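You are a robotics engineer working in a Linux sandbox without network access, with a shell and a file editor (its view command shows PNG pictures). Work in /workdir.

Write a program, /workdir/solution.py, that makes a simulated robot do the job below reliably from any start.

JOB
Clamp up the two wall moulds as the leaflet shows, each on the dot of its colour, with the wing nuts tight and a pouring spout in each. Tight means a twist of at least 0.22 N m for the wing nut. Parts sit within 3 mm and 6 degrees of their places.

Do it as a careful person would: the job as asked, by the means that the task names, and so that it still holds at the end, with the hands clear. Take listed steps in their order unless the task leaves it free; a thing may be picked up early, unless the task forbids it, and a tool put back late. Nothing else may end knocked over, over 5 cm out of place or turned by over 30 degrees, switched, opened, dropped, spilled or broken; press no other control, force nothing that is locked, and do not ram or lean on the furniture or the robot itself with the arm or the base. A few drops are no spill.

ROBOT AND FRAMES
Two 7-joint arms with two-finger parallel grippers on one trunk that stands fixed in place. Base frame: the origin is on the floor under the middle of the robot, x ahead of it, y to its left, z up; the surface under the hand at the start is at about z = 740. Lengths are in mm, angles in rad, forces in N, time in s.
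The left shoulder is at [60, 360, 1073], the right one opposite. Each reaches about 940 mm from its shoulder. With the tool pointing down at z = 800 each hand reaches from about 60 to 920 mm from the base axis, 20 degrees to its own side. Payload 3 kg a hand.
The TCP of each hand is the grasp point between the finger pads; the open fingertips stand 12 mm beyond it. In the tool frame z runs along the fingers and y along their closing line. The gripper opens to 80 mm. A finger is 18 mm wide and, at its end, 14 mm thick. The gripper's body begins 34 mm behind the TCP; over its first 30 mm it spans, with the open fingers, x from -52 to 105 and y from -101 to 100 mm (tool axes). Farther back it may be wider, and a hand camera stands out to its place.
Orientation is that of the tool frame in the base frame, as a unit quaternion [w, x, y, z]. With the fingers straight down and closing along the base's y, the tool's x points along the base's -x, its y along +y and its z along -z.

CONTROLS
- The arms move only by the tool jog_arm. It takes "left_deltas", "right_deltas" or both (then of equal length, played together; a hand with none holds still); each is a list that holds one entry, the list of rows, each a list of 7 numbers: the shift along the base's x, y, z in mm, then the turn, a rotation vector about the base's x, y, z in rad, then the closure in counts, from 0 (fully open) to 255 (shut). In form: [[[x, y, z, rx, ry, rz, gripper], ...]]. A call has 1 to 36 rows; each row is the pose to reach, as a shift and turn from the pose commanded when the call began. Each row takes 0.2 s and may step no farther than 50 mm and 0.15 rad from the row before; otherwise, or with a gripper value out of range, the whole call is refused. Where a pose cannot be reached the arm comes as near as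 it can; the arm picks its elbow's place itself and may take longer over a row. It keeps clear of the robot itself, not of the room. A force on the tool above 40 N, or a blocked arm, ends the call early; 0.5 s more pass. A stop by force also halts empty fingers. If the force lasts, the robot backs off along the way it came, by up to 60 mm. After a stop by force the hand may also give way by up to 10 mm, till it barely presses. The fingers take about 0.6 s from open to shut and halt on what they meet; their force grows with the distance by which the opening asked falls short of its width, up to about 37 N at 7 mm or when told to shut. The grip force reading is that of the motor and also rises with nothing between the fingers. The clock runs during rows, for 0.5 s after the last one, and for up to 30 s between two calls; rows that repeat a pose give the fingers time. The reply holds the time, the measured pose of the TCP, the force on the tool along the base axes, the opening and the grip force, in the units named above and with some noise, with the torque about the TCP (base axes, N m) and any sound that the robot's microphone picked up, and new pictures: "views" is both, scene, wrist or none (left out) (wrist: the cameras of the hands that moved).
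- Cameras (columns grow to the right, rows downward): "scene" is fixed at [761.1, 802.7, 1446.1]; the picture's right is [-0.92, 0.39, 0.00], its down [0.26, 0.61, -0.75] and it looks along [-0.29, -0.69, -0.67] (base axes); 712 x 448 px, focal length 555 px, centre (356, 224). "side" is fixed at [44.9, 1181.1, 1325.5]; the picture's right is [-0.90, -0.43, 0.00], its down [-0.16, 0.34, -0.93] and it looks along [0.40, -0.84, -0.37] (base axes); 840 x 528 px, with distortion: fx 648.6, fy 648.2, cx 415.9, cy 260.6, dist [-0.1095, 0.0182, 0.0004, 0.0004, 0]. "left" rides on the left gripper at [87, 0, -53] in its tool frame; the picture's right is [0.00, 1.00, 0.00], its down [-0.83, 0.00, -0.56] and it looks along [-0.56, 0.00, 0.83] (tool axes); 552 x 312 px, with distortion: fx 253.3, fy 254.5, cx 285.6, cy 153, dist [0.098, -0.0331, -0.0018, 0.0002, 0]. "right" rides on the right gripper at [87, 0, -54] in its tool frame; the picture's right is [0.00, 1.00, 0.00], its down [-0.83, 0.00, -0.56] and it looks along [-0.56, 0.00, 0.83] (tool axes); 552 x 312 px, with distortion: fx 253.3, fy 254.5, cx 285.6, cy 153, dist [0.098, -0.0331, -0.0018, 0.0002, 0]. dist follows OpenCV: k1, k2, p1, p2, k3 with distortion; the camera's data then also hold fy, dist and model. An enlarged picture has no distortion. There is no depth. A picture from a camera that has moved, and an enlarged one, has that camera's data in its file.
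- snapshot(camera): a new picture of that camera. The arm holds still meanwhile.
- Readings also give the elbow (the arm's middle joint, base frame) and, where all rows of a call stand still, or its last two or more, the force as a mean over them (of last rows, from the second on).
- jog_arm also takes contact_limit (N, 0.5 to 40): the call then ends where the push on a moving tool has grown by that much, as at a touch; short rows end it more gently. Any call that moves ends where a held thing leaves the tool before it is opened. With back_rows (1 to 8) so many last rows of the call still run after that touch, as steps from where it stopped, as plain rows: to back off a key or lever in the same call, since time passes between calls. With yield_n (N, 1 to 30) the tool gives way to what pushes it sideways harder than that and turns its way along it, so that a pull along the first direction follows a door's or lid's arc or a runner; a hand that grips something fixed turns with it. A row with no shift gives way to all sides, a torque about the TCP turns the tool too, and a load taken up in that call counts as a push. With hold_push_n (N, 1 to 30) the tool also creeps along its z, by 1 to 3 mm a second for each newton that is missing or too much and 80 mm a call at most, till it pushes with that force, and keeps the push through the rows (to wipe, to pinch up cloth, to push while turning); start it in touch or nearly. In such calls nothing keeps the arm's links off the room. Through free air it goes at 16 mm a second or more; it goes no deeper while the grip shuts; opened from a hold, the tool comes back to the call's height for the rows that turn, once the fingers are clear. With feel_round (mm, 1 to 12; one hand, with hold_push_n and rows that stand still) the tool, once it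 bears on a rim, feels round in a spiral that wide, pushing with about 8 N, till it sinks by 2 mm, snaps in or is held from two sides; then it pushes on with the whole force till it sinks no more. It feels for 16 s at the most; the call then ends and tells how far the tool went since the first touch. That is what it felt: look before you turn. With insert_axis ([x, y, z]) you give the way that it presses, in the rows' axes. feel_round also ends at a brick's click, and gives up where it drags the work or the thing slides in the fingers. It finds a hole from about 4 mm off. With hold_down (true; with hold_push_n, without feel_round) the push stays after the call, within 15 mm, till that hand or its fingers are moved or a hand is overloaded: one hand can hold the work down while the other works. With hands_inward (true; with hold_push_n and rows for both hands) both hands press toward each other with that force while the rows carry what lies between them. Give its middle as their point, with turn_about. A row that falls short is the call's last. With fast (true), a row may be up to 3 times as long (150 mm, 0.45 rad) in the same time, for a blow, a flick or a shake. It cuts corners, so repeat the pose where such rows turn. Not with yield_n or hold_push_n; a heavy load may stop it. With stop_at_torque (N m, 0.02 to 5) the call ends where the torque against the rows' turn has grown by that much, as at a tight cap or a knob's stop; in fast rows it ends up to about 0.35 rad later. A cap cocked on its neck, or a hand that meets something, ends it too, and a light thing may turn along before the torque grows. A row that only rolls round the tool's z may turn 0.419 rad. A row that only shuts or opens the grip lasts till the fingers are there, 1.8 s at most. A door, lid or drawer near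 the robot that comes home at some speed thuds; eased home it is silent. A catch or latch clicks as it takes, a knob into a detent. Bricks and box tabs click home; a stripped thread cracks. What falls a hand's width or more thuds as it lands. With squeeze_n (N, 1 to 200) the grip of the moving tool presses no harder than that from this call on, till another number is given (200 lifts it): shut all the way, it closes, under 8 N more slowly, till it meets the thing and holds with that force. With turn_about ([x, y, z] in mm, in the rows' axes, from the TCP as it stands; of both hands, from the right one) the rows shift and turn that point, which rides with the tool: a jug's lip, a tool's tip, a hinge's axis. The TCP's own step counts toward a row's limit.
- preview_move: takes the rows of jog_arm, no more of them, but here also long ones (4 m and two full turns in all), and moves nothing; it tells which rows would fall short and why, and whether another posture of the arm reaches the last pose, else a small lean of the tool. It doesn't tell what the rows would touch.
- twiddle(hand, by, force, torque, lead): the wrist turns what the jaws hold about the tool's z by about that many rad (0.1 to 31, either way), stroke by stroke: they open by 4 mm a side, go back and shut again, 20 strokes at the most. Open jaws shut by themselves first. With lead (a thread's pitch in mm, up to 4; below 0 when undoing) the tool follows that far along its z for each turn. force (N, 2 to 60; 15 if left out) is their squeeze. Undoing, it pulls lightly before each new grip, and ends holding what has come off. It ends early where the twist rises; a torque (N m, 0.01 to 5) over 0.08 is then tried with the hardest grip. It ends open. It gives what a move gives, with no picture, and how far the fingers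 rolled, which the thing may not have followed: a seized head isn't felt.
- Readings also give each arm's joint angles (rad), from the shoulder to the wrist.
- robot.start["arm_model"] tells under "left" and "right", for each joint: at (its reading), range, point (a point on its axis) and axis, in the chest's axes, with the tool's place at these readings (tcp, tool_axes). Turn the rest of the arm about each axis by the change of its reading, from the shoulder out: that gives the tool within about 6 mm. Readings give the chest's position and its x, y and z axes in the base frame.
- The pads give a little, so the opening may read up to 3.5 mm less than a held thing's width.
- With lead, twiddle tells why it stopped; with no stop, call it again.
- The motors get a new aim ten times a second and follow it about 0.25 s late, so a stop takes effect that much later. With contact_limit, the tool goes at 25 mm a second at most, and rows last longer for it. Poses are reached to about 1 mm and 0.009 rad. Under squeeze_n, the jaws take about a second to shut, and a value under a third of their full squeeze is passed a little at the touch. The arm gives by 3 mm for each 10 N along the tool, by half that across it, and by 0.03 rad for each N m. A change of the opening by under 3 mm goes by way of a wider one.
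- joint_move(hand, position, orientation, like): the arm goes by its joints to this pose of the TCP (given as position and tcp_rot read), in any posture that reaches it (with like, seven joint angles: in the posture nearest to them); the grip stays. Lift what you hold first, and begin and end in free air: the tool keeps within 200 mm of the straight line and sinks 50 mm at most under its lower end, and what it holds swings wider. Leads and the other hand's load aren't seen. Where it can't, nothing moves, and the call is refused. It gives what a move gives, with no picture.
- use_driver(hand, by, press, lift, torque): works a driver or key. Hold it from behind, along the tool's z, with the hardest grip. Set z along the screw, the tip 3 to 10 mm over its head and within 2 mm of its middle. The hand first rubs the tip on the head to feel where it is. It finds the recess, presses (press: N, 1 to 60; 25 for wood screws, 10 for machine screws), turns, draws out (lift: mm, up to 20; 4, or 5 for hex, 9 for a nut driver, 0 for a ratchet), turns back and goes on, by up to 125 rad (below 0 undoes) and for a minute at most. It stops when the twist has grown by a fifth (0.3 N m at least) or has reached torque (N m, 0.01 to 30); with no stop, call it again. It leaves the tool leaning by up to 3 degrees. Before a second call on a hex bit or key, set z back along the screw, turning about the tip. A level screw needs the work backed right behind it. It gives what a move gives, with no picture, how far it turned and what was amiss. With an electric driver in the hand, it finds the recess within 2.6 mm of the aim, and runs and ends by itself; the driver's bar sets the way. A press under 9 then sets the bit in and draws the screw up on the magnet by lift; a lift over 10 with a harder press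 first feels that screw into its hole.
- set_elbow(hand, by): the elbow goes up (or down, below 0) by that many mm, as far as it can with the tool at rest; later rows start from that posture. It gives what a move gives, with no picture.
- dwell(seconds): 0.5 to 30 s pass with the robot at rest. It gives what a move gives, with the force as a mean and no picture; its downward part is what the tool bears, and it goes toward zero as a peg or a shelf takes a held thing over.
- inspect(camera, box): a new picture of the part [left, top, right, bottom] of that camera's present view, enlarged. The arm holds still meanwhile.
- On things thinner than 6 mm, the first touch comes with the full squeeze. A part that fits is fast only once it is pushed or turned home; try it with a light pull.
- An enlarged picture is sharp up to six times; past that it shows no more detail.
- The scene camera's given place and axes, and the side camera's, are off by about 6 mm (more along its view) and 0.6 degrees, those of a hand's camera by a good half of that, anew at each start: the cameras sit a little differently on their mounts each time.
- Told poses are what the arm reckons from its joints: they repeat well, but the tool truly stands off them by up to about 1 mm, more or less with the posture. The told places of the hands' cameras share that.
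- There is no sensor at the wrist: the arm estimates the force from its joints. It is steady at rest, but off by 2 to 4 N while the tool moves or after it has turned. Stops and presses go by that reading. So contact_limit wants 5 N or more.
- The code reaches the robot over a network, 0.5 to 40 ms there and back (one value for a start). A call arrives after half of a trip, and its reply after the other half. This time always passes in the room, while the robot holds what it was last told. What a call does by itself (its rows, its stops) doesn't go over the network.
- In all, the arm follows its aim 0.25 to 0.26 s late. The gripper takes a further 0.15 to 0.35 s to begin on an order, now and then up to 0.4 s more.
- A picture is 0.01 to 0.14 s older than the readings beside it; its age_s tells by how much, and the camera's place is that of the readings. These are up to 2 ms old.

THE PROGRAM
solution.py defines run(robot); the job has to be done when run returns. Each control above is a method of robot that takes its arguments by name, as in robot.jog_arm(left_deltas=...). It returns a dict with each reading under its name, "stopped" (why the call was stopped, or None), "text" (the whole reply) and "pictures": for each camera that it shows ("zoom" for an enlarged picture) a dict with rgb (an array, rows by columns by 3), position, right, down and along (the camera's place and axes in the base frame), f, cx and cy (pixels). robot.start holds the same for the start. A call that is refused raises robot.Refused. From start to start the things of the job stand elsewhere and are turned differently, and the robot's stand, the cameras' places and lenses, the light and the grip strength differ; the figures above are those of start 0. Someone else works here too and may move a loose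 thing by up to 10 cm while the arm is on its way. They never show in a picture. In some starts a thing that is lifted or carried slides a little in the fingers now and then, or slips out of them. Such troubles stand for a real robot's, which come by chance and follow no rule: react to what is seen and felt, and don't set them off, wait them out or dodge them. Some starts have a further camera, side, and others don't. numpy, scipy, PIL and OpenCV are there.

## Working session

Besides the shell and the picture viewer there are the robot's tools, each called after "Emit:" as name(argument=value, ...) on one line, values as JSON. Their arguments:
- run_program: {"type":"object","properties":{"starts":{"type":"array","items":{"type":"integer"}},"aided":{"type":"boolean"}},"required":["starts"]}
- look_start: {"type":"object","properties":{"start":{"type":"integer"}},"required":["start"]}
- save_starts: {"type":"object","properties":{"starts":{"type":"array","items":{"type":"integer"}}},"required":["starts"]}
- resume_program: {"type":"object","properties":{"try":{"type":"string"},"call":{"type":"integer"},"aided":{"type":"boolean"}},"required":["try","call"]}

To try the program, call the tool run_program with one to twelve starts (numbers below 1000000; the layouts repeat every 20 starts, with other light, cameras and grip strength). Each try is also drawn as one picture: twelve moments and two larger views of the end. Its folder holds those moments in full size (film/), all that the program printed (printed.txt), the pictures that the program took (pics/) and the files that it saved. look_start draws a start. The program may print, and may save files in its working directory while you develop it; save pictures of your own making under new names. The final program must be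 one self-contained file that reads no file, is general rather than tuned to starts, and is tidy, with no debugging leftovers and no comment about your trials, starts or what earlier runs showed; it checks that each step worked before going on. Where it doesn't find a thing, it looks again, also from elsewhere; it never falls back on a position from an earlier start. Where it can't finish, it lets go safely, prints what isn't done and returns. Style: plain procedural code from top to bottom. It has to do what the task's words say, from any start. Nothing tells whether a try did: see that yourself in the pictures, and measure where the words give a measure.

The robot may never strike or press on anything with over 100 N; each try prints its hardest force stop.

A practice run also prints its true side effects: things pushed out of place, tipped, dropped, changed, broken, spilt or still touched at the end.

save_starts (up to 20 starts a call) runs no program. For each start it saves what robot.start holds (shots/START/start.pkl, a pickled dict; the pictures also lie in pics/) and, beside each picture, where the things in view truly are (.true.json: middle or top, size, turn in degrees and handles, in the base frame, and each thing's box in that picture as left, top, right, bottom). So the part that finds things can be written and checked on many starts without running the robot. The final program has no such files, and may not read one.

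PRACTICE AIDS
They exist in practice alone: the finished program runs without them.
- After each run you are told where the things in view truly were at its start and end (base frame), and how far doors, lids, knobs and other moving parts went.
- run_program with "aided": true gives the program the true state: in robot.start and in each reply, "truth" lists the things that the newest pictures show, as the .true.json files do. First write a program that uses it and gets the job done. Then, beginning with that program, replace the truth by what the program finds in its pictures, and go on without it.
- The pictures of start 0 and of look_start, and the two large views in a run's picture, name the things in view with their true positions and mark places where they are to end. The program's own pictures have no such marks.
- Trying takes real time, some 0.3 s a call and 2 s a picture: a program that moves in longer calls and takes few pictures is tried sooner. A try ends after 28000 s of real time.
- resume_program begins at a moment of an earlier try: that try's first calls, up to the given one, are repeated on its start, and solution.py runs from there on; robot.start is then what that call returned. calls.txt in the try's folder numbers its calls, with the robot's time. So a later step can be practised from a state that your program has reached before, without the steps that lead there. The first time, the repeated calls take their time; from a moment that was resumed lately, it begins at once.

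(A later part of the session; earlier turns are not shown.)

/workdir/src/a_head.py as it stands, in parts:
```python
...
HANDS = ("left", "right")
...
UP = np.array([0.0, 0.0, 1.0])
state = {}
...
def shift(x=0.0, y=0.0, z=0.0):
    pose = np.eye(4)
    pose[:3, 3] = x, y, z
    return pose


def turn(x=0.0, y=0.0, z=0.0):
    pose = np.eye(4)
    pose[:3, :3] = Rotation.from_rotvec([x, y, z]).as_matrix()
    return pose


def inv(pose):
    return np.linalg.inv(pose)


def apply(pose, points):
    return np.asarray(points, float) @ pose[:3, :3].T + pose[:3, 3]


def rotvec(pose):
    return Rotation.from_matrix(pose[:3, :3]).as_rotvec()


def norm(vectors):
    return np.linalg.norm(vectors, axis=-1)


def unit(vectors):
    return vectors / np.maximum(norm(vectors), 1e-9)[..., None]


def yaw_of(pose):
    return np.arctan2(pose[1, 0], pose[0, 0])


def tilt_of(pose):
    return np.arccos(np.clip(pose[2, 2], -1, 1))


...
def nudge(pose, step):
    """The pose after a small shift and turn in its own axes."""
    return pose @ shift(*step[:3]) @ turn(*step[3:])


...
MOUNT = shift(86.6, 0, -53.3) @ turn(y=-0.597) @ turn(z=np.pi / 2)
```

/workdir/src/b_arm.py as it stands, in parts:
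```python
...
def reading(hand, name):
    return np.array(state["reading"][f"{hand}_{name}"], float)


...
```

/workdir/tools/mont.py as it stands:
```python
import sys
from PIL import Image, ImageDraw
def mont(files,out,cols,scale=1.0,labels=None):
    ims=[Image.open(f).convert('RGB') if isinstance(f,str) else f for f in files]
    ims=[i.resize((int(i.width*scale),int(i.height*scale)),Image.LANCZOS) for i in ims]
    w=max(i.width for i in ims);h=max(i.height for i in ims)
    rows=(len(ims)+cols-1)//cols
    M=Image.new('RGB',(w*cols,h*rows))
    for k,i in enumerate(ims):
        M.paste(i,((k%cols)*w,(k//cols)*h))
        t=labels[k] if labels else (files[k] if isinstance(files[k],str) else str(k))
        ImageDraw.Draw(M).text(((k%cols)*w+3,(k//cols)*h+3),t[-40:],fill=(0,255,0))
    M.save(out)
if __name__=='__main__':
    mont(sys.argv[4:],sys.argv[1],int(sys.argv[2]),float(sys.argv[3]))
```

```bash
cd /workdir; head -24 runs/005_start0/printed.txt
```

```text
left [0.39 0.57 0.   1.67 0.   0.91 0.39] [ 0.23  0.57  0.18  1.67 -0.12  0.91  0.46] [-0.3 -0.2 -0.4] [0. 0. 0.] None
left [0.35 0.86 0.   1.14 0.09 1.38 0.32] [ 0.22  0.87  0.2   1.14 -0.06  1.39  0.39] [0.6 0.5 0.8] [-0.002  0.003 -0.002] None
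unreachable [695 102 770] 0 -0.45 0 [[ 0.39  0.37  0.    2.17 -0.75  0.25  1.09]]
left [ 0.54  0.93  0.    1.05 -0.29  1.46  0.59] [ 0.5   0.92  0.06  1.07 -0.34  1.45  0.61] [-0.5 -0.2  0.5] [ 0.001 -0.009 -0.004] None
left [ 0.22  0.58  0.    1.69  0.52  0.94 -0.09] [-0.08  0.61  0.35  1.7   0.28  0.89  0.05] [ 0.3 -0.1 -1.1] [-0.003  0.006 -0.001] None
left [0.36 0.57 0.   1.64 0.12 0.94 1.48] [0.35 0.57 0.01 1.64 0.12 0.94 1.49] [-0.4 -0.4  0.1] [0.002 0.001 0.002] None
left [ 0.41  0.6   0.    1.57 -0.1   1.02 -1.03] [ 0.11  0.64  0.37  1.57 -0.36  1.05 -0.89] [-0.2  0.6 -0.1] [ 0.003 -0.002 -0.003] None
left [ 0.43  0.36  0.    2.08 -0.55  0.42 -2.1 ] [-0.07  0.41  0.52  2.05 -0.87  0.53 -1.9 ] [ 0.  -0.1  1.1] [-0.    -0.002  0.001] None
left [ 0.38  0.6   0.    1.62  0.    0.93 -2.42] [-0.12  0.7   0.62  1.6  -0.46  1.   -2.16] [ 0.3 -0.5 -0.6] [-0.001  0.006  0.   ] None
left [0.4  0.47 0.   1.72 0.   0.95 0.4 ] [ 0.25  0.48  0.17  1.72 -0.09  0.95  0.45] [ 0.2  0.8 -0.2] [-0.004  0.004 -0.004] None
unreachable [695, 160, 800] 0 -0.5 0 [[ 0.25  0.46  0.    2.1  -0.86  0.25  1.08]]
unreachable [632, 401, 765] 0 -0.5 0 [[ 0.12  0.25  0.    2.39  1.6   0.25 -1.49]]
left [-0.2   0.39  0.    2.08  0.5   0.79 -2.07] [-0.6   0.41  0.41  2.1   0.28  0.73 -1.92] [-0.1 -0.1  0.6] [ 0.003 -0.003  0.007] None
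left [ 0.06  0.53  0.    1.81 -0.3   1.05 -0.66] [-0.01  0.54  0.08  1.81 -0.34  1.06 -0.63] [ 0.7 -0.6 -0.8] [-0.004 -0.     0.001] None
unreachable [686, 282, 765] 0 -0.5 0 [[-0.01  0.35  0.    2.29 -1.17  0.25  1.17]]
left [ 0.01  0.48  0.    1.93  0.51  0.77 -1.87] [-0.47  0.54  0.51  1.96  0.16  0.7  -1.65] [-0.3  0.6  0.8] [-0.    -0.002 -0.   ] None
left [ 0.23  0.75  0.    1.44 -0.23  1.24 -0.57] [ 0.14  0.75  0.12  1.44 -0.31  1.26 -0.52] [-0.2 -0.6 -0.3] [0.001 0.    0.001] None
unreachable [468, 389, 763] 0 -0.5 0 [[ 0.03 -0.05  0.    2.69  2.71  0.25 -2.64]]
left [-0.23  0.02  0.    2.62  0.6   0.65 -2.24] [-0.55  0.01  0.32  2.63  0.6   0.64 -2.24] [-0.5  0.8 -0.1] [ 0.    -0.004  0.002] None
left [ 0.09  0.15  0.    2.43 -0.34  0.84 -0.55] [-0.24  0.16  0.33  2.42 -0.4   0.87 -0.51] [ 0.3 -0.4 -0.5] [-0.007  0.008  0.   ] None
unreachable [555, 280, 770] 0 -0.5 0 [[-0.01  0.1   0.    2.54 -1.96  0.25  1.94]]
left [ 0.03  0.17  0.    2.41  0.62  0.62 -1.99] [-0.52  0.19  0.55  2.42  0.48  0.57 -1.89] [-0.4 -0.7  0.2] [-0.004 -0.006  0.001] None
left [ 0.28  0.39  0.    2.03 -0.24  1.02 -0.47] [ 0.02  0.4   0.27  2.03 -0.36  1.05 -0.38] [0.2 0.4 0.4] [ 0.006 -0.001  0.005] None
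right [0.5  0.69 0.   1.46 0.   0.99 0.51] [ 0.37  0.7   0.18  1.46 -0.13  1.    0.58] [-0.4 -1.   0.4] [-0.002  0.002  0.002] None
```

```bash
cd /workdir; python3 - <<'E'
import pickle,sys,numpy as np
sys.path.insert(0,'tools')
from mont import mont
from PIL import Image
L=pickle.load(open('runs/005_start0/log.pkl','rb'))
L4=pickle.load(open('runs/004_start0/log.pkl','rb'))
print([(i,l['tag'],round(l['pic']['f'])) for i,l in enumerate(L)])
print({k:v for k,v in L[1]['pic'].items() if k!='rgb'})
sel=[l for l in L if l['tag'] in('nut','spout')]+[l for l in L4 if l['tag'] in ('nut',) and 'box' in l]+[L[1],L[9]]
mont([Image.fromarray(l['pic']['rgb']) for l in sel],'view/a.png',3,1.2)
E
```

```text
[(0, 'plate', 647), (1, 'plate', 264), (2, 'plate', 647), (3, 'plate', 264), (4, 'plate', 647), (5, 'plate', 647), (6, 'plate', 647), (7, 'plate', 264), (8, 'plate', 647), (9, 'plate', 264), (10, 'plate', 647), (11, 'plate', 647), (12, 'plate', 264), (13, 'stud', 1546), (14, 'stud', 1285), (15, 'keyed', 769), (16, 'keyed', 769), (17, 'holed', 769), (18, 'holed', 769), (19, 'spout', 1021), (20, 'spout', 1021), (21, 'block', 520), (22, 'block', 520), (23, 'finger', 786), (24, 'finger', 786), (25, 'finger', 789), (26, 'finger', 788), (27, 'finger', 771), (28, 'plate', 647), (29, 'plate', 264), (30, 'plate', 647), (31, 'plate', 647), (32, 'plate', 647), (33, 'plate', 264), (34, 'plate', 647), (35, 'plate', 264), (36, 'plate', 646), (37, 'plate', 647), (38, 'plate', 264), (39, 'nut', 1526), (40, 'nut', 1525), (41, 'keyedb', 769), (42, 'bar', 394), (43, 'bar', 394), (44, 'bar', 394), (45, 'finger', 786), (46, 'finger', 786), (47, 'finger', 789), (48, 'finger', 788), (49, 'finger', 771)]
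{'position': array([602.6, 102. , 969.4]), 'right': array([-1.e-03,  1.e+00, -2.e-04]), 'down': array([0.8269, 0.0009, 0.5624]), 'along': array([ 5.624e-01,  4.000e-04, -8.269e-01]), 'f': 264.4, 'cx': 282.7, 'cy': 153.8, 'age_s': 0.031}
```

View /workdir/view/a.png

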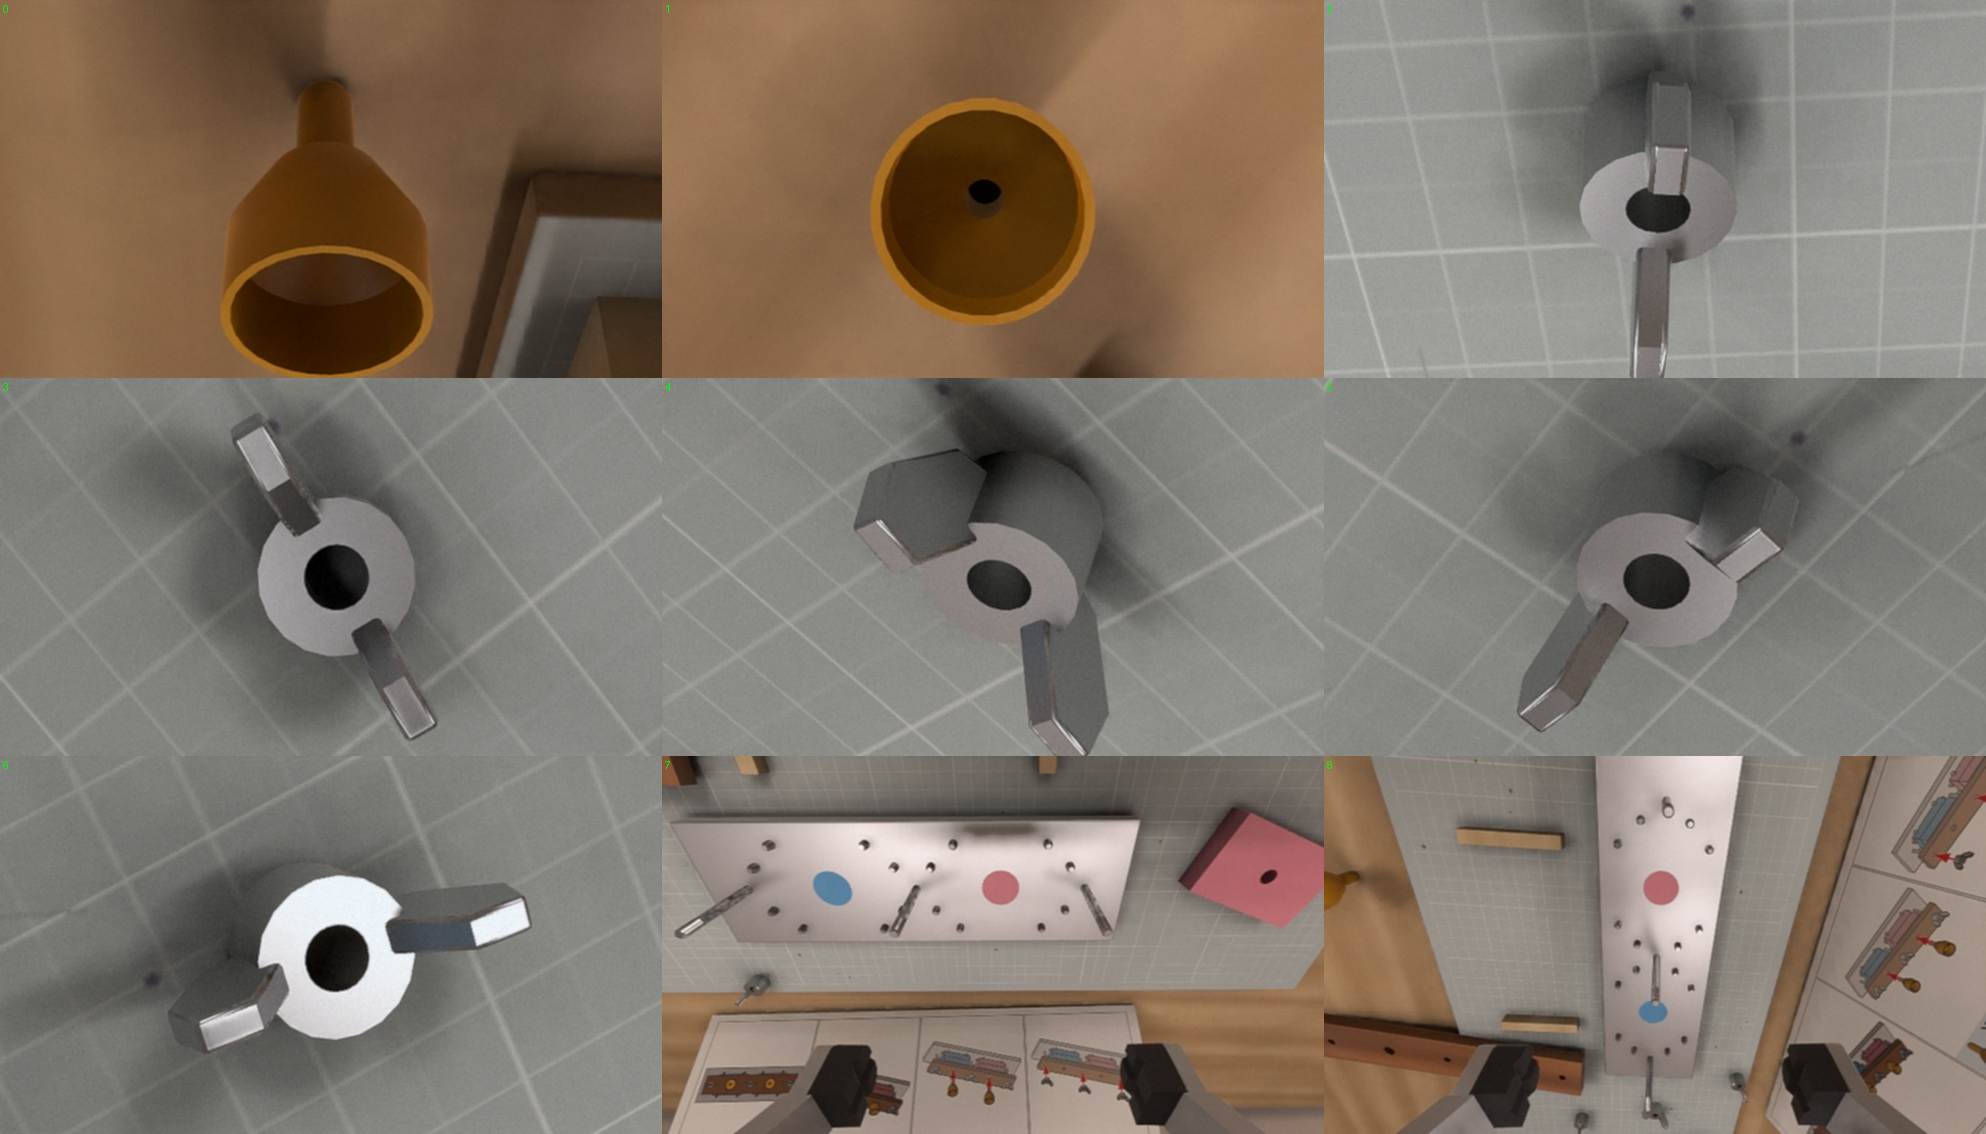

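```bash
cd /workdir; cat > src/c_shape.py <<'E'

# ---------------------------------------------------------------- shapes

def box(x0, x1, y0, y1, z0, z1):
    return np.array(list(itertools.product((x0, x1), (y0, y1), (z0, z1))), float)


def ring(radius, z, x=0.0, y=0.0, sides=24):
    angles = np.arange(sides) * 2 * np.pi / sides
    return np.column_stack([x + radius * np.cos(angles), y + radius * np.sin(angles), np.full(sides, z)])


def turned(profile, x=0.0, y=0.0, sides=24):
    """Corners of a round body, from pairs of radius and height."""
    return np.vstack([ring(radius, z, x, y, sides) for radius, z in profile])


def make_shape(bodies, marks=(), spacing=2.0):
    """A thing made of convex bodies and of outlines on its faces, with points along all its edges."""
    solids, edges = [], []
    for corners in bodies:
        hull = ConvexHull(corners)
        middle = corners.mean(0)
        solids.append({"planes": np.unique(hull.equations.round(5), axis=0), "corners": corners,
                       "middle": middle, "radius": norm(corners - middle).max()})
        for face, neighbours in enumerate(hull.neighbors):
            for other in neighbours[neighbours > face]:
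                one, two = hull.equations[face, :3], hull.equations[other, :3]
                if one @ two < 0.9999:
                    a, b = corners[np.intersect1d(hull.simplices[face], hull.simplices[other])]
                    edges.append((a, b, one, two, one @ two < 0.88))
    for outline, facing in marks:
        edges += [(a, b, facing, facing, True) for a, b in zip(outline, np.roll(outline, -1, 0))]
    rows = []
    for a, b, one, two, sharp in edges:
        count = int(norm(b - a) / spacing + 0.93)
        rows += [(a + (b - a) * (k + 0.5) / count, unit(b - a), one, two, sharp) for k in range(count)]
    shape = dict(zip(("points", "ways", "one", "two", "sharp"), map(np.array, zip(*rows))))
    return {**shape, "solids": solids, "corners": np.vstack(bodies)}

E
cat > src/e_vision.py <<'E'

# ---------------------------------------------------------------- pictures

def make_view(hand, picture):
    """A picture with its camera, and the slopes of its brightness and colour."""
    camera = shift(*picture["position"])
    camera[:3, :3] = Rotation.from_matrix(np.column_stack([picture[k] for k in ("right", "down", "along")])).as_matrix()
    mix = np.array([[1 / 3, 1 / 3, 1 / 3], [1, -1, 0], [0.5, 0.5, -1]], np.float32)
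    tones = cv2.GaussianBlur(np.log(picture["rgb"].astype(np.float32) + 20) @ mix.T, (0, 0), 0.9)
    return {"hand": hand, "rgb": picture["rgb"], "tones": tones, "tool": camera @ inv(MOUNT), "f": picture["f"],
            "centre": np.array([picture["cx"], picture["cy"]]) - 0.5, "opening": float(reading(hand, "opening")),
            "slopes": [cv2.Sobel(tones, -1, *order, scale=1 / 8) for order in ((1, 0), (0, 1))]}


def camera_of(view):
    return view["tool"] @ state["mount"][view["hand"]]


def project(view, points, camera=None):
    seen = apply(inv(camera_of(view) if camera is None else camera), points)
    return view["centre"] + view["f"] * seen[..., :2] / np.maximum(seen[..., 2:], 1)


def back_project(view, pixels, height):
    """Where the rays through the pixels meet the level at that height."""
    camera = camera_of(view)
    flat = (np.asarray(pixels, float) - view["centre"]) / view["f"]
    rays = flat @ camera[:3, :2].T + camera[:3, 2]
    return camera[:3, 3] + rays * (height - camera[2, 3]) / rays[..., 2:]


def inside(view, pixels, border=2):
    return ((pixels > border) & (pixels < np.array(view["rgb"].shape[1::-1]) - 1 - border)).all(-1)


def sample(image, pixels):
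    """Values of the image at a grid (rows by columns by 2) of pixels."""
    return cv2.remap(image, pixels.astype(np.float32), None, cv2.INTER_LINEAR, borderMode=cv2.BORDER_REPLICATE)


def hidden(points, eye, things):
    """Which points have one of the things (pairs of shape and pose) between them and the eye."""
    result = np.zeros(len(points), bool)
    for shape, pose in things:
        own = apply(inv(pose), points)
        rays = unit(apply(inv(pose), eye) - own)
        for solid in shape["solids"]:
            off = solid["middle"] - own
            near = np.flatnonzero(((off ** 2).sum(1) - (off * rays).sum(1) ** 2 < solid["radius"] ** 2) & ~result)
            if len(near):
                depth = own[near] @ solid["planes"][:, :3].T + solid["planes"][:, 3] + 0.03
                rate = rays[near] @ solid["planes"][:, :3].T
                meet = -depth / np.where(np.abs(rate) < 1e-9, 1e-9, rate)
                result[near] = np.where(rate < 0, meet, 0).max(1) < np.where(rate >= 0, meet, np.inf).min(1)
    return result


def fingers_at(tool, opening):
    return [(SHAPES["finger"], tool @ turn(z=angle) @ shift(y=opening / 2)) for angle in (0, np.pi)]


def seen_edges(view, shape, pose, others=()):
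    """Numbers of the shape's edge points that the view shows."""
    eye = camera_of(view)[:3, 3]
    rays = unit(apply(inv(pose), eye) - shape["points"])
    one, two = (rays * shape["one"]).sum(1), (rays * shape["two"]).sum(1)
    points = apply(pose, shape["points"])
    facing = np.where(shape["sharp"], np.maximum(one, two) > 0.08, one * two < 0)
    chosen = np.flatnonzero(facing & inside(view, project(view, points), 4))
    return chosen[~hidden(points[chosen], eye, [(shape, pose), *fingers_at(view["tool"], view["opening"]), *others])]


def edge_pixels(view, points, ways):
    """Pixels of edge points, and the directions across the edges there."""
    pixels = project(view, points)
    along = unit(project(view, points + 0.1 * ways) - pixels)
    return pixels, along[..., ::-1] * [-1, 1]


def edge_strength(view, pixels, across):
    """How strongly the picture changes across, and not along, the edges at a grid of pixels."""
    right, down = (sample(slope, pixels) for slope in view["slopes"])
    x, y = across[..., :1].astype(np.float32), across[..., 1:].astype(np.float32)
    return norm(right * x + down * y) - 0.7 * norm(down * x - right * y)


def match_edges(view, shape, pose, chosen, reach):
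    """For chosen edge points, the nearest clear edge of the picture within reach mm."""
    points = apply(pose, shape["points"][chosen])
    pixels, across = edge_pixels(view, points, shape["ways"][chosen] @ pose[:3, :3].T)
    scale = view["f"] / np.median(norm(points - camera_of(view)[:3, 3]))
    span = int(np.clip(reach * scale, 3, 45))
    steps = np.arange(-span - 1, span + 2)
    strength = edge_strength(view, pixels[:, None] + steps[:, None] * across[:, None], across[:, None])
    before, here, after = strength[:, :-2], strength[:, 1:-1], strength[:, 2:]
    worth = np.where((here >= before) & (here > after) & (here > 0.008), here / (np.abs(here) + 0.04), 0)
    best = np.arange(len(chosen)), (worth * np.exp(-1.2 * (steps[1:-1] / span) ** 2)).argmax(1)
    bend = np.minimum(before[best] - 2 * here[best] + after[best], -1e-6)
    offset = steps[1:-1][best[1]] + np.clip((before[best] - after[best]) / (2 * bend), -0.5, 0.5)
    return {"view": view, "points": shape["points"][chosen], "pixels": pixels + offset[:, None] * across,
            "across": across, "worth": worth[best], "span": span, "scale": scale}


def misses(match, pose, camera=None):
    """How many pixels each edge point lies off its match."""
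    return ((project(match["view"], apply(pose, match["points"]), camera) - match["pixels"]) * match["across"]).sum(1)


def adjust(residuals, matches, start, leeway):
    """Robust least squares over numbers that are expected within their leeway of zero."""
    worth = np.concatenate([match["worth"] for match in matches])
    soft = np.concatenate([np.full(len(match["worth"]), match["span"] / 4) for match in matches])
    values = start.copy()
    for _ in range(3):
        miss = residuals(values)
        rates = np.column_stack([(residuals(values + step) - miss) / 1e-4 for step in 1e-4 * np.eye(len(values))])
        weighted = rates.T * (0.3 * worth / (1 + (miss / soft) ** 2) ** 2 / soft ** 2)
        values -= np.linalg.solve(weighted @ rates + np.diag(leeway ** -2.0), weighted @ miss + values / leeway ** 2)
    return values


def fit(shape, guess, views, others=(), reaches=(4, 2, 1, 0.5), leeway=(10, 10, 10, 0.3, 0.3, 0.3)):
    """The pose near the guess at which the shape's edges lie on those of the views, and the share that do."""
    step, matches = np.zeros(6), []
    for reach in reaches:
        pose = nudge(guess, step)
        shown = [(view, seen_edges(view, shape, pose, others)) for view in views]
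        matches = [match_edges(view, shape, pose, chosen, reach) for view, chosen in shown if len(chosen) > 12]
        if not matches:
            return guess, 0.0
        step = adjust(lambda values: np.concatenate([misses(match, nudge(guess, values)) for match in matches]),
                      matches, step, np.array(leeway, float))
    pose = nudge(guess, step)
    hits = [(np.abs(misses(match, pose)) < 0.5 + 0.12 * match["scale"]) & (match["worth"] > 0.2) for match in matches]
    return pose, float(np.concatenate(hits).mean())

E
cat > tools/off.py <<'E'
import sys,pickle,numpy as np,cv2,glob,json
sys.path.insert(0,'/workdir/tools')
from mont import mont
from PIL import Image
np.set_printoptions(precision=3,suppress=True,linewidth=170)
for f in sorted(glob.glob('/workdir/src/*.py')): exec(compile(open(f).read(),f,'exec'))
state['mount']={h:MOUNT.copy() for h in HANDS}
def logview(l):
    state['reading']=l['r']; v=make_view(l['hand'],l['pic']); v['tag']=l['tag']; return v
def overlay(view,things,sc=2,others=()):
    im=cv2.resize(view['rgb'],None,fx=sc,fy=sc,interpolation=cv2.INTER_CUBIC)
    for shape,pose in things:
        ch=seen_edges(view,shape,pose,others)
        for u in project(view,apply(pose,shape['points'][ch])):
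            cv2.circle(im,tuple(np.round(((u+.5)*sc-.5)*16).astype(int).tolist()),12,(0,255,0),-1,cv2.LINE_AA,4)
    return Image.fromarray(im)
def rectify(view,pose,x0,x1,y0,y1,res,grid=10):
    X,Y=np.meshgrid(np.arange(x0,x1,1/res),np.arange(y1,y0,-1/res))
    im=sample(view['rgb'],project(view,apply(pose,np.dstack([X,Y,0*X])))).copy()
    ov=im.copy()
    for x in range(int(np.ceil(x0/grid))*grid,int(x1),grid):
        cv2.line(ov,(round((x-x0)*res),0),(round((x-x0)*res),9999),(0,255,0),1); cv2.putText(im,str(x),(round((x-x0)*res),22),0,.4,(255,255,0))
    for y in range(int(np.ceil(y0/grid))*grid,int(y1),grid):
        cv2.line(ov,(0,round((y1-y)*res)),(9999,round((y1-y)*res)),(0,255,0),1); cv2.putText(im,str(y),(0,round((y1-y)*res)),0,.4,(255,255,0))
    return Image.fromarray(cv2.addWeighted(im,.75,ov,.25,0))
def show(pose): return f"{pose[:3,3].round(2)} yaw {np.degrees(yaw_of(pose)):.2f} tilt {np.degrees(tilt_of(pose)):.2f}"
E
cat > exp/m1.py <<'E'
exec(open('tools/off.py').read())
L=pickle.load(open('runs/005_start0/log.pkl','rb'));V=[logview(l) for l in L]
L4=pickle.load(open('runs/004_start0/log.pkl','rb'))
P=shift(695,45,761)@turn(z=-np.pi/2)
d=np.radians
N=shift(619,-191,751)@turn(z=d(82))
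mont([rectify(V[2],P,-130,10,-50,50,4.5),rectify(V[16],shift(632,401,764.5)@turn(z=d(-84))@turn(y=d(-9)),-50,50,-35,35,6.4),
 rectify(V[41],shift(770,-271,769)@turn(z=d(-60)),-50,50,-35,35,6.4),
 rectify(V[19],shift(468,389,740)@turn(x=np.pi/2),-25,25,-5,50,8,5),
 rectify(logview(L4[52]),N@turn(x=np.pi/2),-22,22,-5,25,14,5),
 rectify(V[27],V[27]['tool']@shift(9,0,0)@turn(z=np.pi/2)@turn(x=np.pi/2),-22,22,-15,15,14,5)],'view/a.png',3)
E
python3 exp/m1.py
```

```text
(no output)
```

View /workdir/view/a.png

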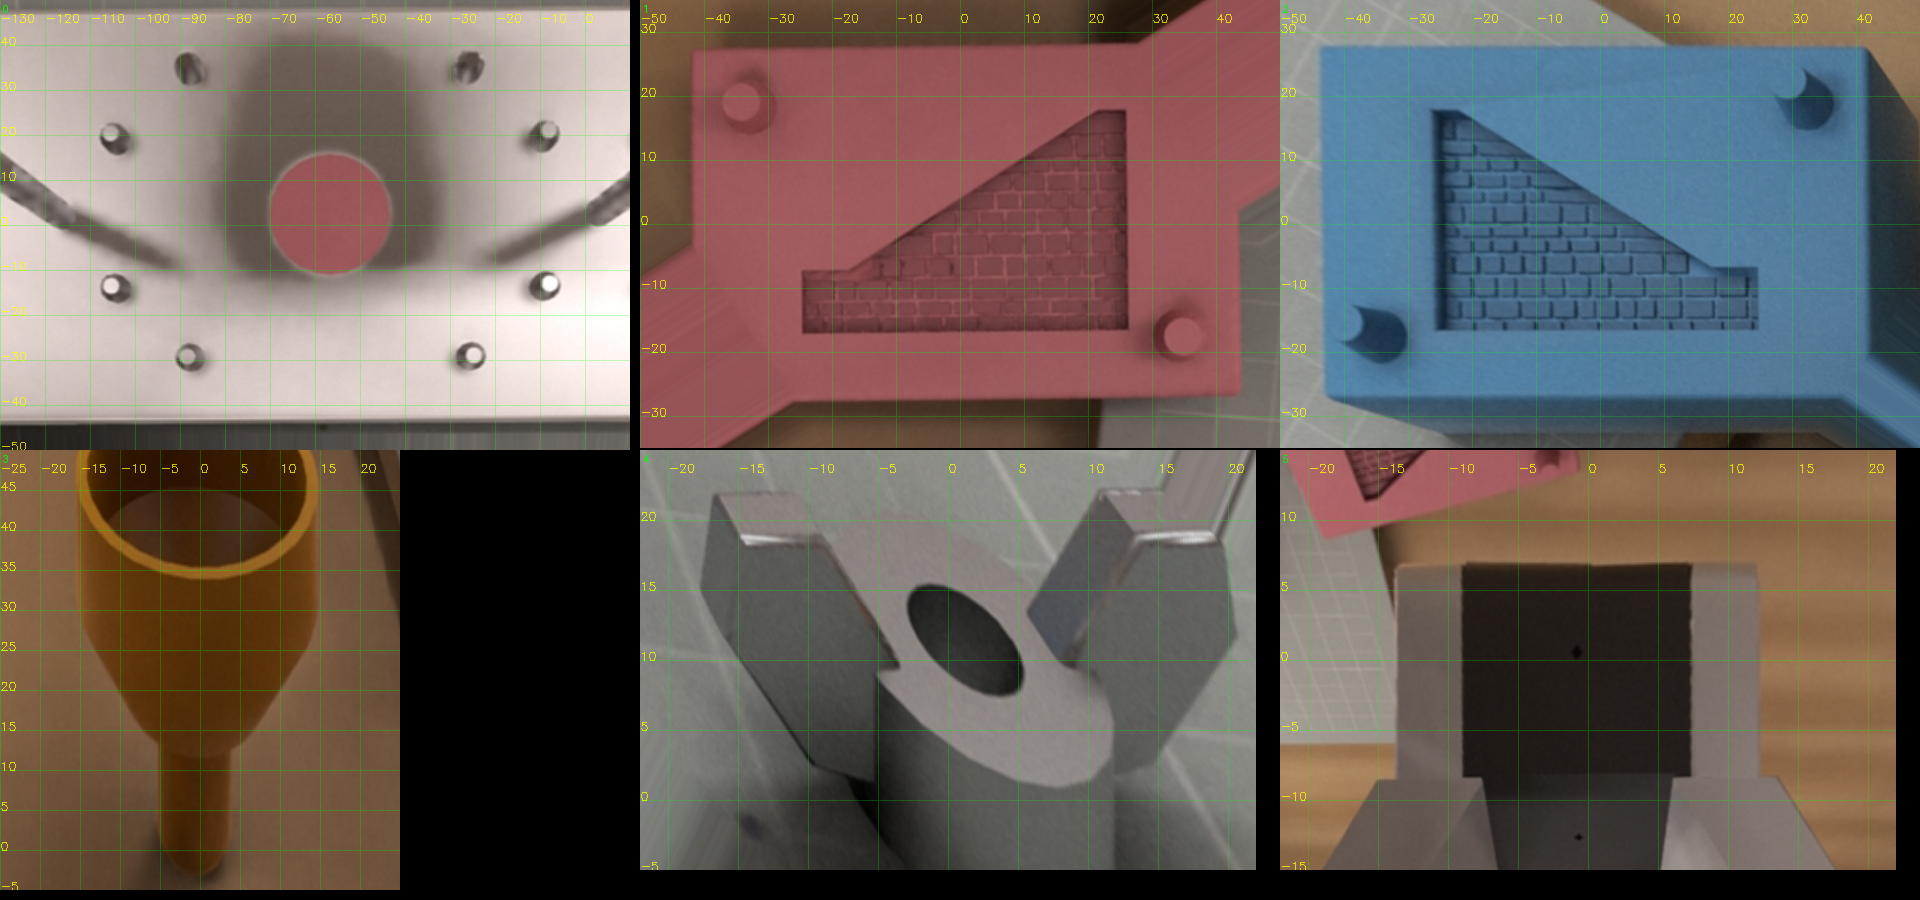

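```bash
cd /workdir; cat > exp/dims.py <<'E'
exec(open('tools/off.py').read())
from scipy.spatial import cKDTree
SHAPES={'finger':make_shape([box(-9.5,9.5,-0.3,13.8,-9,10),np.vstack([box(-10,10,7,15,-9,-8),box(-11,11,10,27,-35,-28)])])}
def plate(d):
    B=[box(-145,145,-45,45,-10,0)];M=[]
    for s in(-1,1):
        M.append((ring(d['dot'],0,s*d['mid']),UP))
        for a in(-1,1):
            for b in(-1,1):
                for x,y in((d['ax'],d['ay']),(d['bx'],d['by'])):
                    B.append(turned([(d['pr'],0),(d['pr'],d['ph1']),(d['pr2'],d['ph'])],s*d['mid']+a*x,b*y,16))
    for x in(-1,0,1): B.append(turned([(d['sr'],0),(d['sr'],d['sh']-1),(d['sr2'],d['sh'])],x*d['stud'],0,16))
    return make_shape(B,M)
def dimfit(build,d,groups,reaches,free=None,mounts=False,perview=False):
    """groups: list of [pose, views]"""
    free=free or list(d)
    for reach in reaches:
        sh=build(d); D=[]
        for k in free:
            s2=build({**d,k:d[k]+0.003}); dist,i=cKDTree(s2['points']).query(sh['points'])
            dd=(s2['points'][i]-sh['points'])/0.003; dd[dist>0.01]=0; D.append(dd)
        tree=cKDTree(sh['points'])
        nv=sum(len(g[1]) for g in groups); n0=len(free)+6*len(groups); n=n0+12+6*nv
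        A=np.zeros((n,n));b=np.zeros(n);vi=0;RR=[]
        for gi,(pose,views) in enumerate(groups):
            for v in views:
                ch=seen_edges(v,sh,pose); m=match_edges(v,sh,pose,ch,reach); r=misses(m,pose)
                J=np.zeros((len(r),n))
                for k in range(len(free)): J[:,k]=(misses({**m,'points':m['points']+1e-3*D[k][ch]},pose)-r)/1e-3
                for k in range(6):
                    e=np.eye(6)[k]*1e-5
                    J[:,len(free)+6*gi+k]=(misses(m,nudge(pose,e))-r)/1e-5
                    c=(misses(m,pose,nudge(camera_of(v),e))-r)/1e-5
                    if mounts: J[:,n0+6*HANDS.index(v['hand'])+k]=c
                    if perview: J[:,n0+12+6*vi+k]=(misses(m,pose,nudge(v['tool'],e)@state['mount'][v['hand']])-r)/1e-5
                s=m['span']/4; w=m['worth']/(1+(r/s)**2)**2/s**2
                A+=J.T@(J*w[:,None]); b+=J.T@(w*r); vi+=1; RR.append(np.median(np.abs(r))/m['scale'])
        VV=[v for g in groups for v in g[1]]
        lee=np.r_[np.full(len(free),.5),np.tile([3,3,3,.05,.05,.05],len(groups)+2),np.tile([.2,.2,.2,.001,.001,.001],nv)]
        cur=np.r_[np.zeros(n0+12),np.concatenate([v.setdefault('off',np.zeros(6)) for v in VV])] if perview else np.zeros(n)
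        x=-np.linalg.solve(A+np.diag(lee**-2.),b+cur/lee**2)
        for k,name in enumerate(free): d[name]+=x[k]
        for gi,g in enumerate(groups): g[0]=nudge(g[0],x[len(free)+6*gi:][:6])
        for k,h in enumerate(HANDS): state['mount'][h]=nudge(state['mount'][h],x[n0+6*k:][:6])
        if perview:
            for k,v in enumerate(VV): v['tool']=nudge(v['tool'],x[n0+12+6*k:][:6]); v['off']=v['off']+x[n0+12+6*k:][:6]
    print({k:round(float(x),2) for k,x in d.items()}); print('res',np.array(RR))
    for g in groups: print(show(g[0]))
    if mounts:
        for h in HANDS: E=inv(MOUNT)@state['mount'][h]; print(h,(state['mount'][h]-MOUNT)[:3,3],np.degrees(rotvec(E)))
    return build(d)
L=pickle.load(open('runs/005_start0/log.pkl','rb'));V=[logview(l) for l in L]
E
cat > exp/m2.py <<'E'
exec(open('exp/dims.py').read())
d=dict(dot=13.1,mid=57,ax=31,ay=31.5,bx=46.5,by=16.5,pr=3,ph1=5,pr2=1.8,ph=8,sr=3,sr2=2.2,sh=62,stud=114)
P=shift(695,45,761)@turn(z=-np.pi/2)
G=[[P,[v for v in V if v['tag'] in('plate','stud') and v['hand']==h]] for h in HANDS]
dimfit(plate,d,G,[6,5,4,3,2],free=['dot'],mounts=True)
dimfit(plate,d,G,[2,1,1,.7],mounts=True)
sh=dimfit(plate,d,G,[1,1,.7,.5,.5,.5],mounts=True,perview=True)
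for g in G:
    for v in g[1]: print(round(v['f']),v['off'][:3],v['off'][3:]*1000)
pickle.dump(state['mount'],open('exp/mount0.pkl','wb'))
mont([overlay(V[k],[(sh,G[0][0])],1.7) for k in (0,13,14,9)],'view/a.png',2)
E
time python3 exp/m2.py
```

```text
{'dot': 12.88, 'mid': 57.0, 'ax': 31.0, 'ay': 31.5, 'bx': 46.5, 'by': 16.5, 'pr': 3.0, 'ph1': 5.0, 'pr2': 1.8, 'ph': 8.0, 'sr': 3.0, 'sr2': 2.2, 'sh': 62.0, 'stud': 114.0}
res [0.979 1.307 0.625 1.308 1.035 1.414 1.13  1.233 0.52  0.853 0.625 1.15  1.783 0.824 0.798 0.877 1.227 1.263 1.03  0.567 0.859 0.379 0.778 0.346 1.017 1.594]
[695.21  45.49 759.37] yaw -89.91 tilt 0.22
[695.11  44.86 760.22] yaw -90.01 tilt 0.24
left [-1.813  0.636  2.084] [0.519 0.002 0.039]
right [-4.381  0.835 -0.421] [ 1.339 -0.236 -0.071]
{'dot': 12.87, 'mid': 57.4, 'ax': 31.0, 'ay': 31.49, 'bx': 46.58, 'by': 16.45, 'pr': 2.9, 'ph1': 4.43, 'pr2': 1.98, 'ph': 7.05, 'sr': 2.93, 'sr2': 2.4, 'sh': 61.29, 'stud': 115.1}
res [0.841 1.401 0.476 1.056 0.76  0.896 0.936 1.06  0.459 0.785 0.501 0.89  1.688 0.345 0.492 0.687 1.191 0.879 0.785 0.418 0.806 0.333 0.641 0.312 0.667 1.288]
[695.39  45.31 759.72] yaw -89.82 tilt 0.06
[695.49  45.2  761.49] yaw -90.44 tilt 0.11
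left [-0.993  1.083  2.202] [ 0.345 -0.046 -0.004]
right [-3.843  1.176 -1.833] [ 1.356 -0.382  0.315]
{'dot': 12.96, 'mid': 57.91, 'ax': 30.88, 'ay': 31.49, 'bx': 46.79, 'by': 16.42, 'pr': 2.82, 'ph1': 3.59, 'pr2': 2.29, 'ph': 5.23, 'sr': 2.93, 'sr2': 2.61, 'sh': 59.81, 'stud': 116.17}
res [0.651 1.267 0.351 0.428 0.63  0.799 0.364 0.552 0.313 0.522 0.373 0.876 0.828 0.141 0.377 0.359 0.74  0.67  0.602 0.309 0.616 0.288 0.421 0.259 0.429 0.706]
[695.37  45.06 761.25] yaw -89.90 tilt 0.09
[695.53  45.59 762.77] yaw -90.49 tilt 0.08
left [-0.041  1.328  1.669] [ 0.269 -0.058  0.146]
right [-2.261  0.673 -2.275] [ 1.096 -0.275  0.384]
647 [ 0.045 -0.072  0.057] [ 0.026  0.098 -0.933]
264 [-0.175 -0.091 -0.325] [ 1.256 -1.078 -0.715]
647 [-0.076  0.04   0.032] [ 0.762 -1.655 -1.338]
264 [-0.112 -0.05   0.497] [0.361 0.517 0.287]
647 [-0.269 -0.131 -0.026] [ 0.22  -1.048 -0.071]
647 [-0.179 -0.251 -0.186] [ 0.319 -0.638  1.054]
647 [0.005 0.143 0.257] [-0.945  0.706 -0.674]
264 [0.033 0.186 0.33 ] [-0.829  0.579  0.174]
647 [ 0.197  0.021 -0.434] [-0.261  0.742  0.472]
264 [ 0.504 -0.07  -0.13 ] [ 0.001  1.905 -0.093]
647 [ 0.033 -0.065 -0.636] [ 0.142 -0.753 -0.177]
647 [-0.244 -0.095 -0.09 ] [ 0.804 -1.175 -0.136]
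264 [0.198 0.382 0.639] [-0.926  1.307  0.876]
1546 [0.04  0.053 0.071] [-0.16   0.165  1.087]
1285 [ 0.003 -0.    -0.057] [-0.768  0.328  0.189]
647 [-0.157  0.12   0.343] [-0.342  0.027  0.181]
264 [ 0.109 -0.003  0.196] [ 0.312 -0.024  0.282]
647 [-0.017  0.009  0.148] [ 0.166  0.037 -0.035]
647 [-0.039 -0.025  0.142] [-0.435 -1.078  0.97 ]
647 [-0.118  0.056 -0.205] [-0.936  0.093  0.211]
264 [-0.038 -0.07  -0.137] [ 0.226 -0.018 -0.363]
647 [ 0.073  0.094 -0.565] [ 0.074  0.08  -0.862]
264 [ 0.165 -0.007 -0.042] [0.232 2.019 0.019]
646 [ 0.033  0.039 -0.505] [ 0.934 -0.333  0.487]
647 [-0.166 -0.014  0.303] [-0.099 -1.172 -0.141]
264 [ 0.155 -0.199  0.323] [-0.132  0.367 -0.749]
real	0m22.946s
user	0m27.490s
sys	0m0.612s
```

View /workdir/view/a.png

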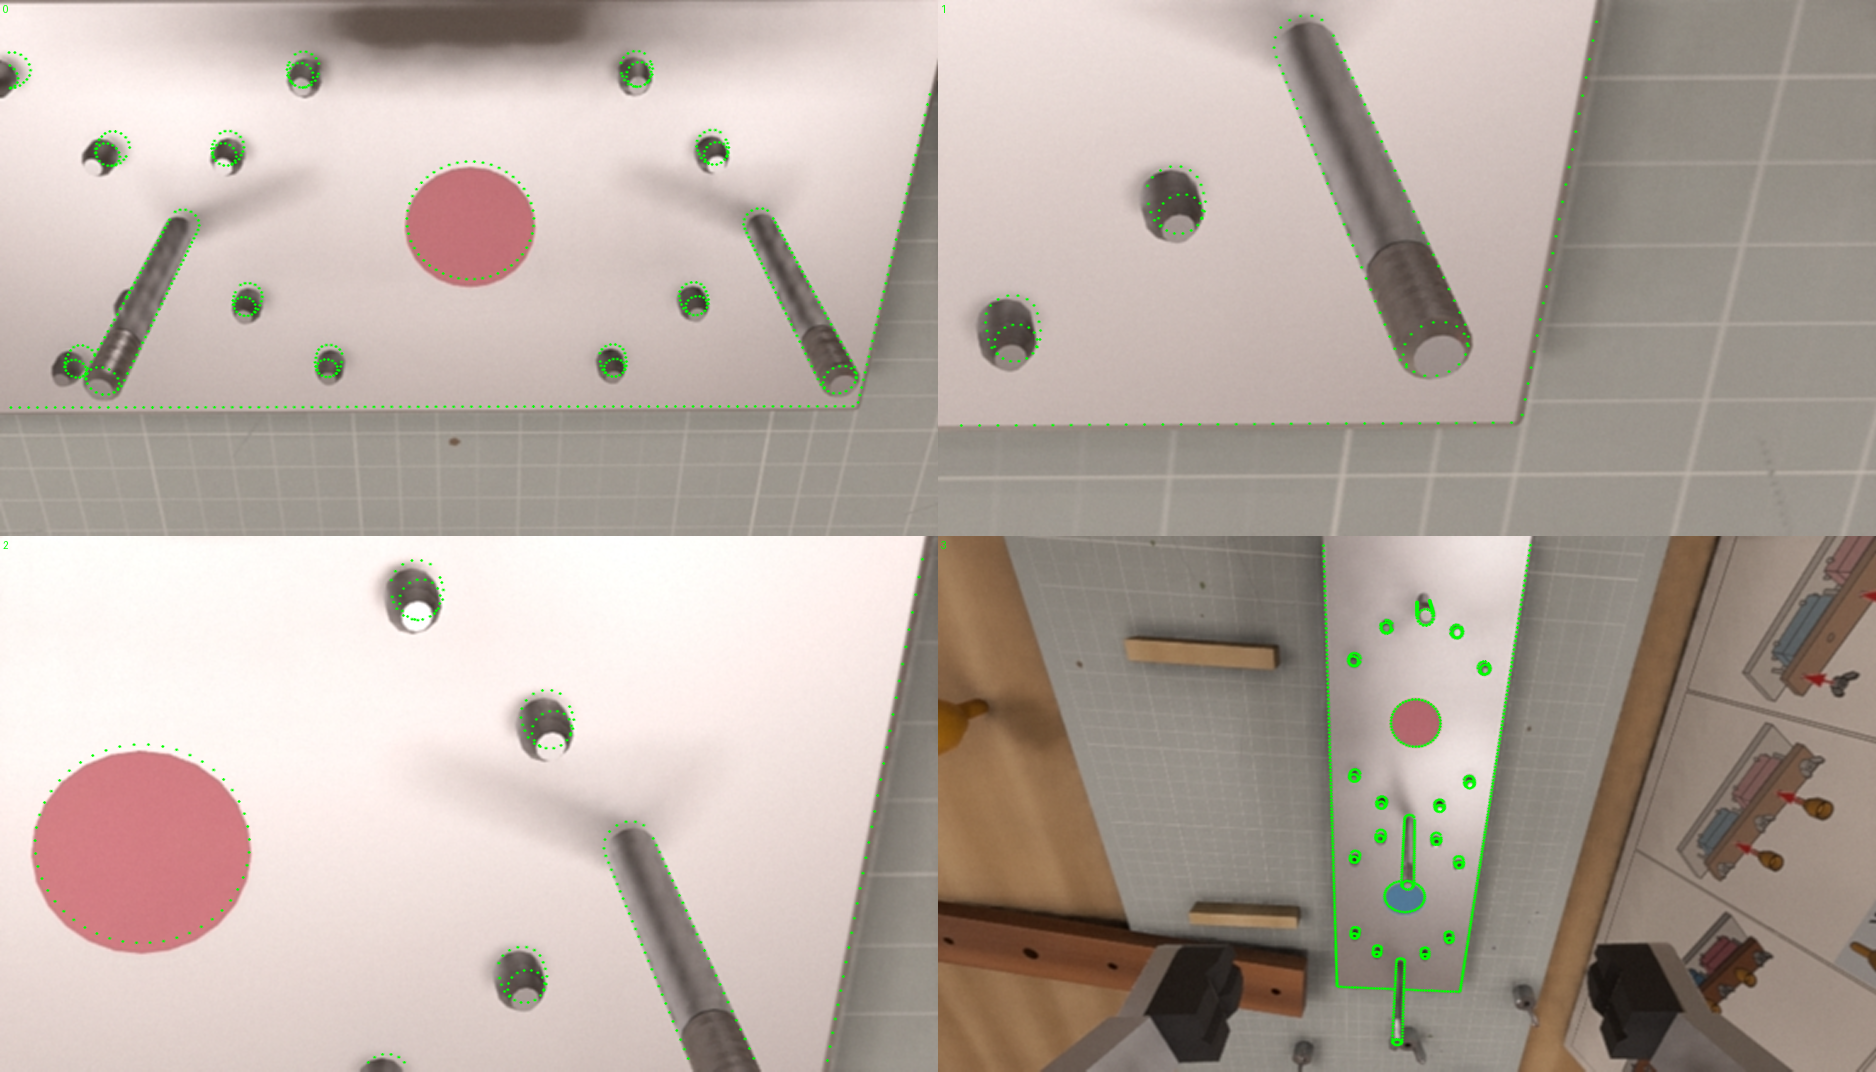

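```bash
cd /workdir; sed -i "s/B=\[box(-145,145,-45,45,-10,0)\]/B=[box(-d['L'],d['L'],-d['W'],d['W'],-d['T'],0)]/" exp/dims.py
sed -i "s/^d=dict.*/d=dict(L=145,W=45,T=12,dot=13,mid=58,ax=30.5,ay=31.5,bx=46.5,by=16.5,pr=3,ph1=5,pr2=1.6,ph=7,sr=3,sr2=2.0,sh=60,stud=116)/; s/45,761/45,763/" exp/m2.py; python3 exp/m2.py
```

```text
{'L': 145.0, 'W': 45.0, 'T': 12.0, 'dot': 12.88, 'mid': 58.0, 'ax': 30.5, 'ay': 31.5, 'bx': 46.5, 'by': 16.5, 'pr': 3.0, 'ph1': 5.0, 'pr2': 1.6, 'ph': 7.0, 'sr': 3.0, 'sr2': 2.0, 'sh': 60.0, 'stud': 116.0}
res [0.72  1.186 0.484 0.926 0.731 0.786 0.775 0.897 0.607 0.886 0.433 0.793 0.986 0.322 0.566 0.424 0.954 0.676 0.562 0.425 0.66  0.395 0.616 0.321 0.359 0.772]
[696.67  45.22 762.22] yaw -88.66 tilt 0.09
[694.87  45.42 763.21] yaw -89.80 tilt 0.09
left [-0.697 -0.679  0.811] [ 0.406  0.636 -1.215]
right [-1.43  -0.652 -1.589] [ 0.796  0.142 -0.124]
{'L': 143.0, 'W': 43.95, 'T': 14.46, 'dot': 12.79, 'mid': 57.58, 'ax': 29.89, 'ay': 30.82, 'bx': 45.7, 'by': 16.01, 'pr': 2.81, 'ph1': 4.41, 'pr2': 1.55, 'ph': 7.02, 'sr': 2.91, 'sr2': 1.96, 'sh': 58.04, 'stud': 115.17}
res [0.373 0.847 0.234 0.514 0.236 0.413 0.332 0.528 0.252 0.703 0.158 0.385 0.578 0.153 0.226 0.181 0.626 0.27  0.248 0.214 0.383 0.151 0.42  0.115 0.173 0.399]
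[696.    45.72 764.35] yaw -89.36 tilt 0.01
[695.01  44.97 764.36] yaw -89.90 tilt 0.15
left [-0.271  0.101  3.482] [ 0.03   0.373 -0.33 ]
right [-2.035 -0.541  1.37 ] [ 0.625  0.104 -0.063]
{'L': 142.82, 'W': 43.74, 'T': 14.62, 'dot': 12.83, 'mid': 57.6, 'ax': 29.8, 'ay': 30.74, 'bx': 45.59, 'by': 15.92, 'pr': 2.83, 'ph1': 4.71, 'pr2': 1.56, 'ph': 7.03, 'sr': 2.92, 'sr2': 1.98, 'sh': 57.69, 'stud': 115.18}
res [0.086 0.321 0.087 0.318 0.121 0.101 0.096 0.39  0.094 0.348 0.079 0.09  0.354 0.038 0.034 0.083 0.499 0.08  0.117 0.102 0.309 0.096 0.272 0.064 0.073 0.328]
[695.43  45.68 765.32] yaw -89.95 tilt 0.08
[695.11  45.   764.55] yaw -89.94 tilt 0.16
left [0.357 0.819 3.739] [-0.153  0.115  0.291]
right [-2.004 -0.343  1.791] [ 0.593  0.044 -0.038]
647 [ 0.079  0.005 -0.14 ] [-0.224 -0.243 -0.212]
264 [0.107 0.013 0.08 ] [-0.17   0.261  0.024]
647 [-0.097  0.036 -0.235] [ 0.409  0.674 -0.173]
264 [-0.148  0.01   0.39 ] [ 0.658 -0.183 -0.083]
647 [-0.061  0.01  -0.332] [-0.706 -0.718 -0.31 ]
647 [ 0.002 -0.124  0.056] [ 0.308 -0.131  0.541]
647 [-0.012  0.14  -0.012] [ 0.36   0.298 -0.662]
264 [ 0.007 -0.091  0.326] [0.444 0.094 0.3  ]
647 [ 0.006 -0.123 -0.154] [0.098 0.351 0.2  ]
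264 [ 0.214 -0.123  0.075] [0.797 1.292 0.362]
647 [ 0.059  0.015 -0.174] [-0.516  0.1   -0.113]
647 [ 0.098  0.073 -0.104] [-0.226 -0.848 -0.169]
264 [-0.079  0.037  0.115] [-0.079 -0.104 -0.267]
1546 [-0.052  0.025 -0.014] [-0.652 -0.701  0.369]
1285 [-0.122  0.096  0.123] [-0.5   -0.142  0.192]
647 [ 0.07   0.053 -0.06 ] [ 0.008 -0.011  0.338]
264 [ 0.076 -0.095  0.093] [ 0.548 -0.15   0.11 ]
647 [-0.112  0.078 -0.049] [-0.107  0.594  0.421]
647 [-0.105 -0.109 -0.049] [-0.428 -0.128 -0.475]
647 [-0.029  0.076 -0.263] [-0.634  0.19   0.346]
264 [0.095 0.02  0.029] [-0.092 -0.043  0.297]
647 [-0.066  0.102  0.021] [ 0.54  -0.118 -0.363]
264 [ 0.118 -0.065  0.24 ] [ 0.458  0.706 -0.298]
646 [ 0.019 -0.04  -0.1  ] [0.076 0.087 0.111]
647 [-0.032 -0.027 -0.075] [-0.213 -1.01  -0.493]
264 [-0.034  0.005  0.214] [-0.156 -0.116  0.007]
```

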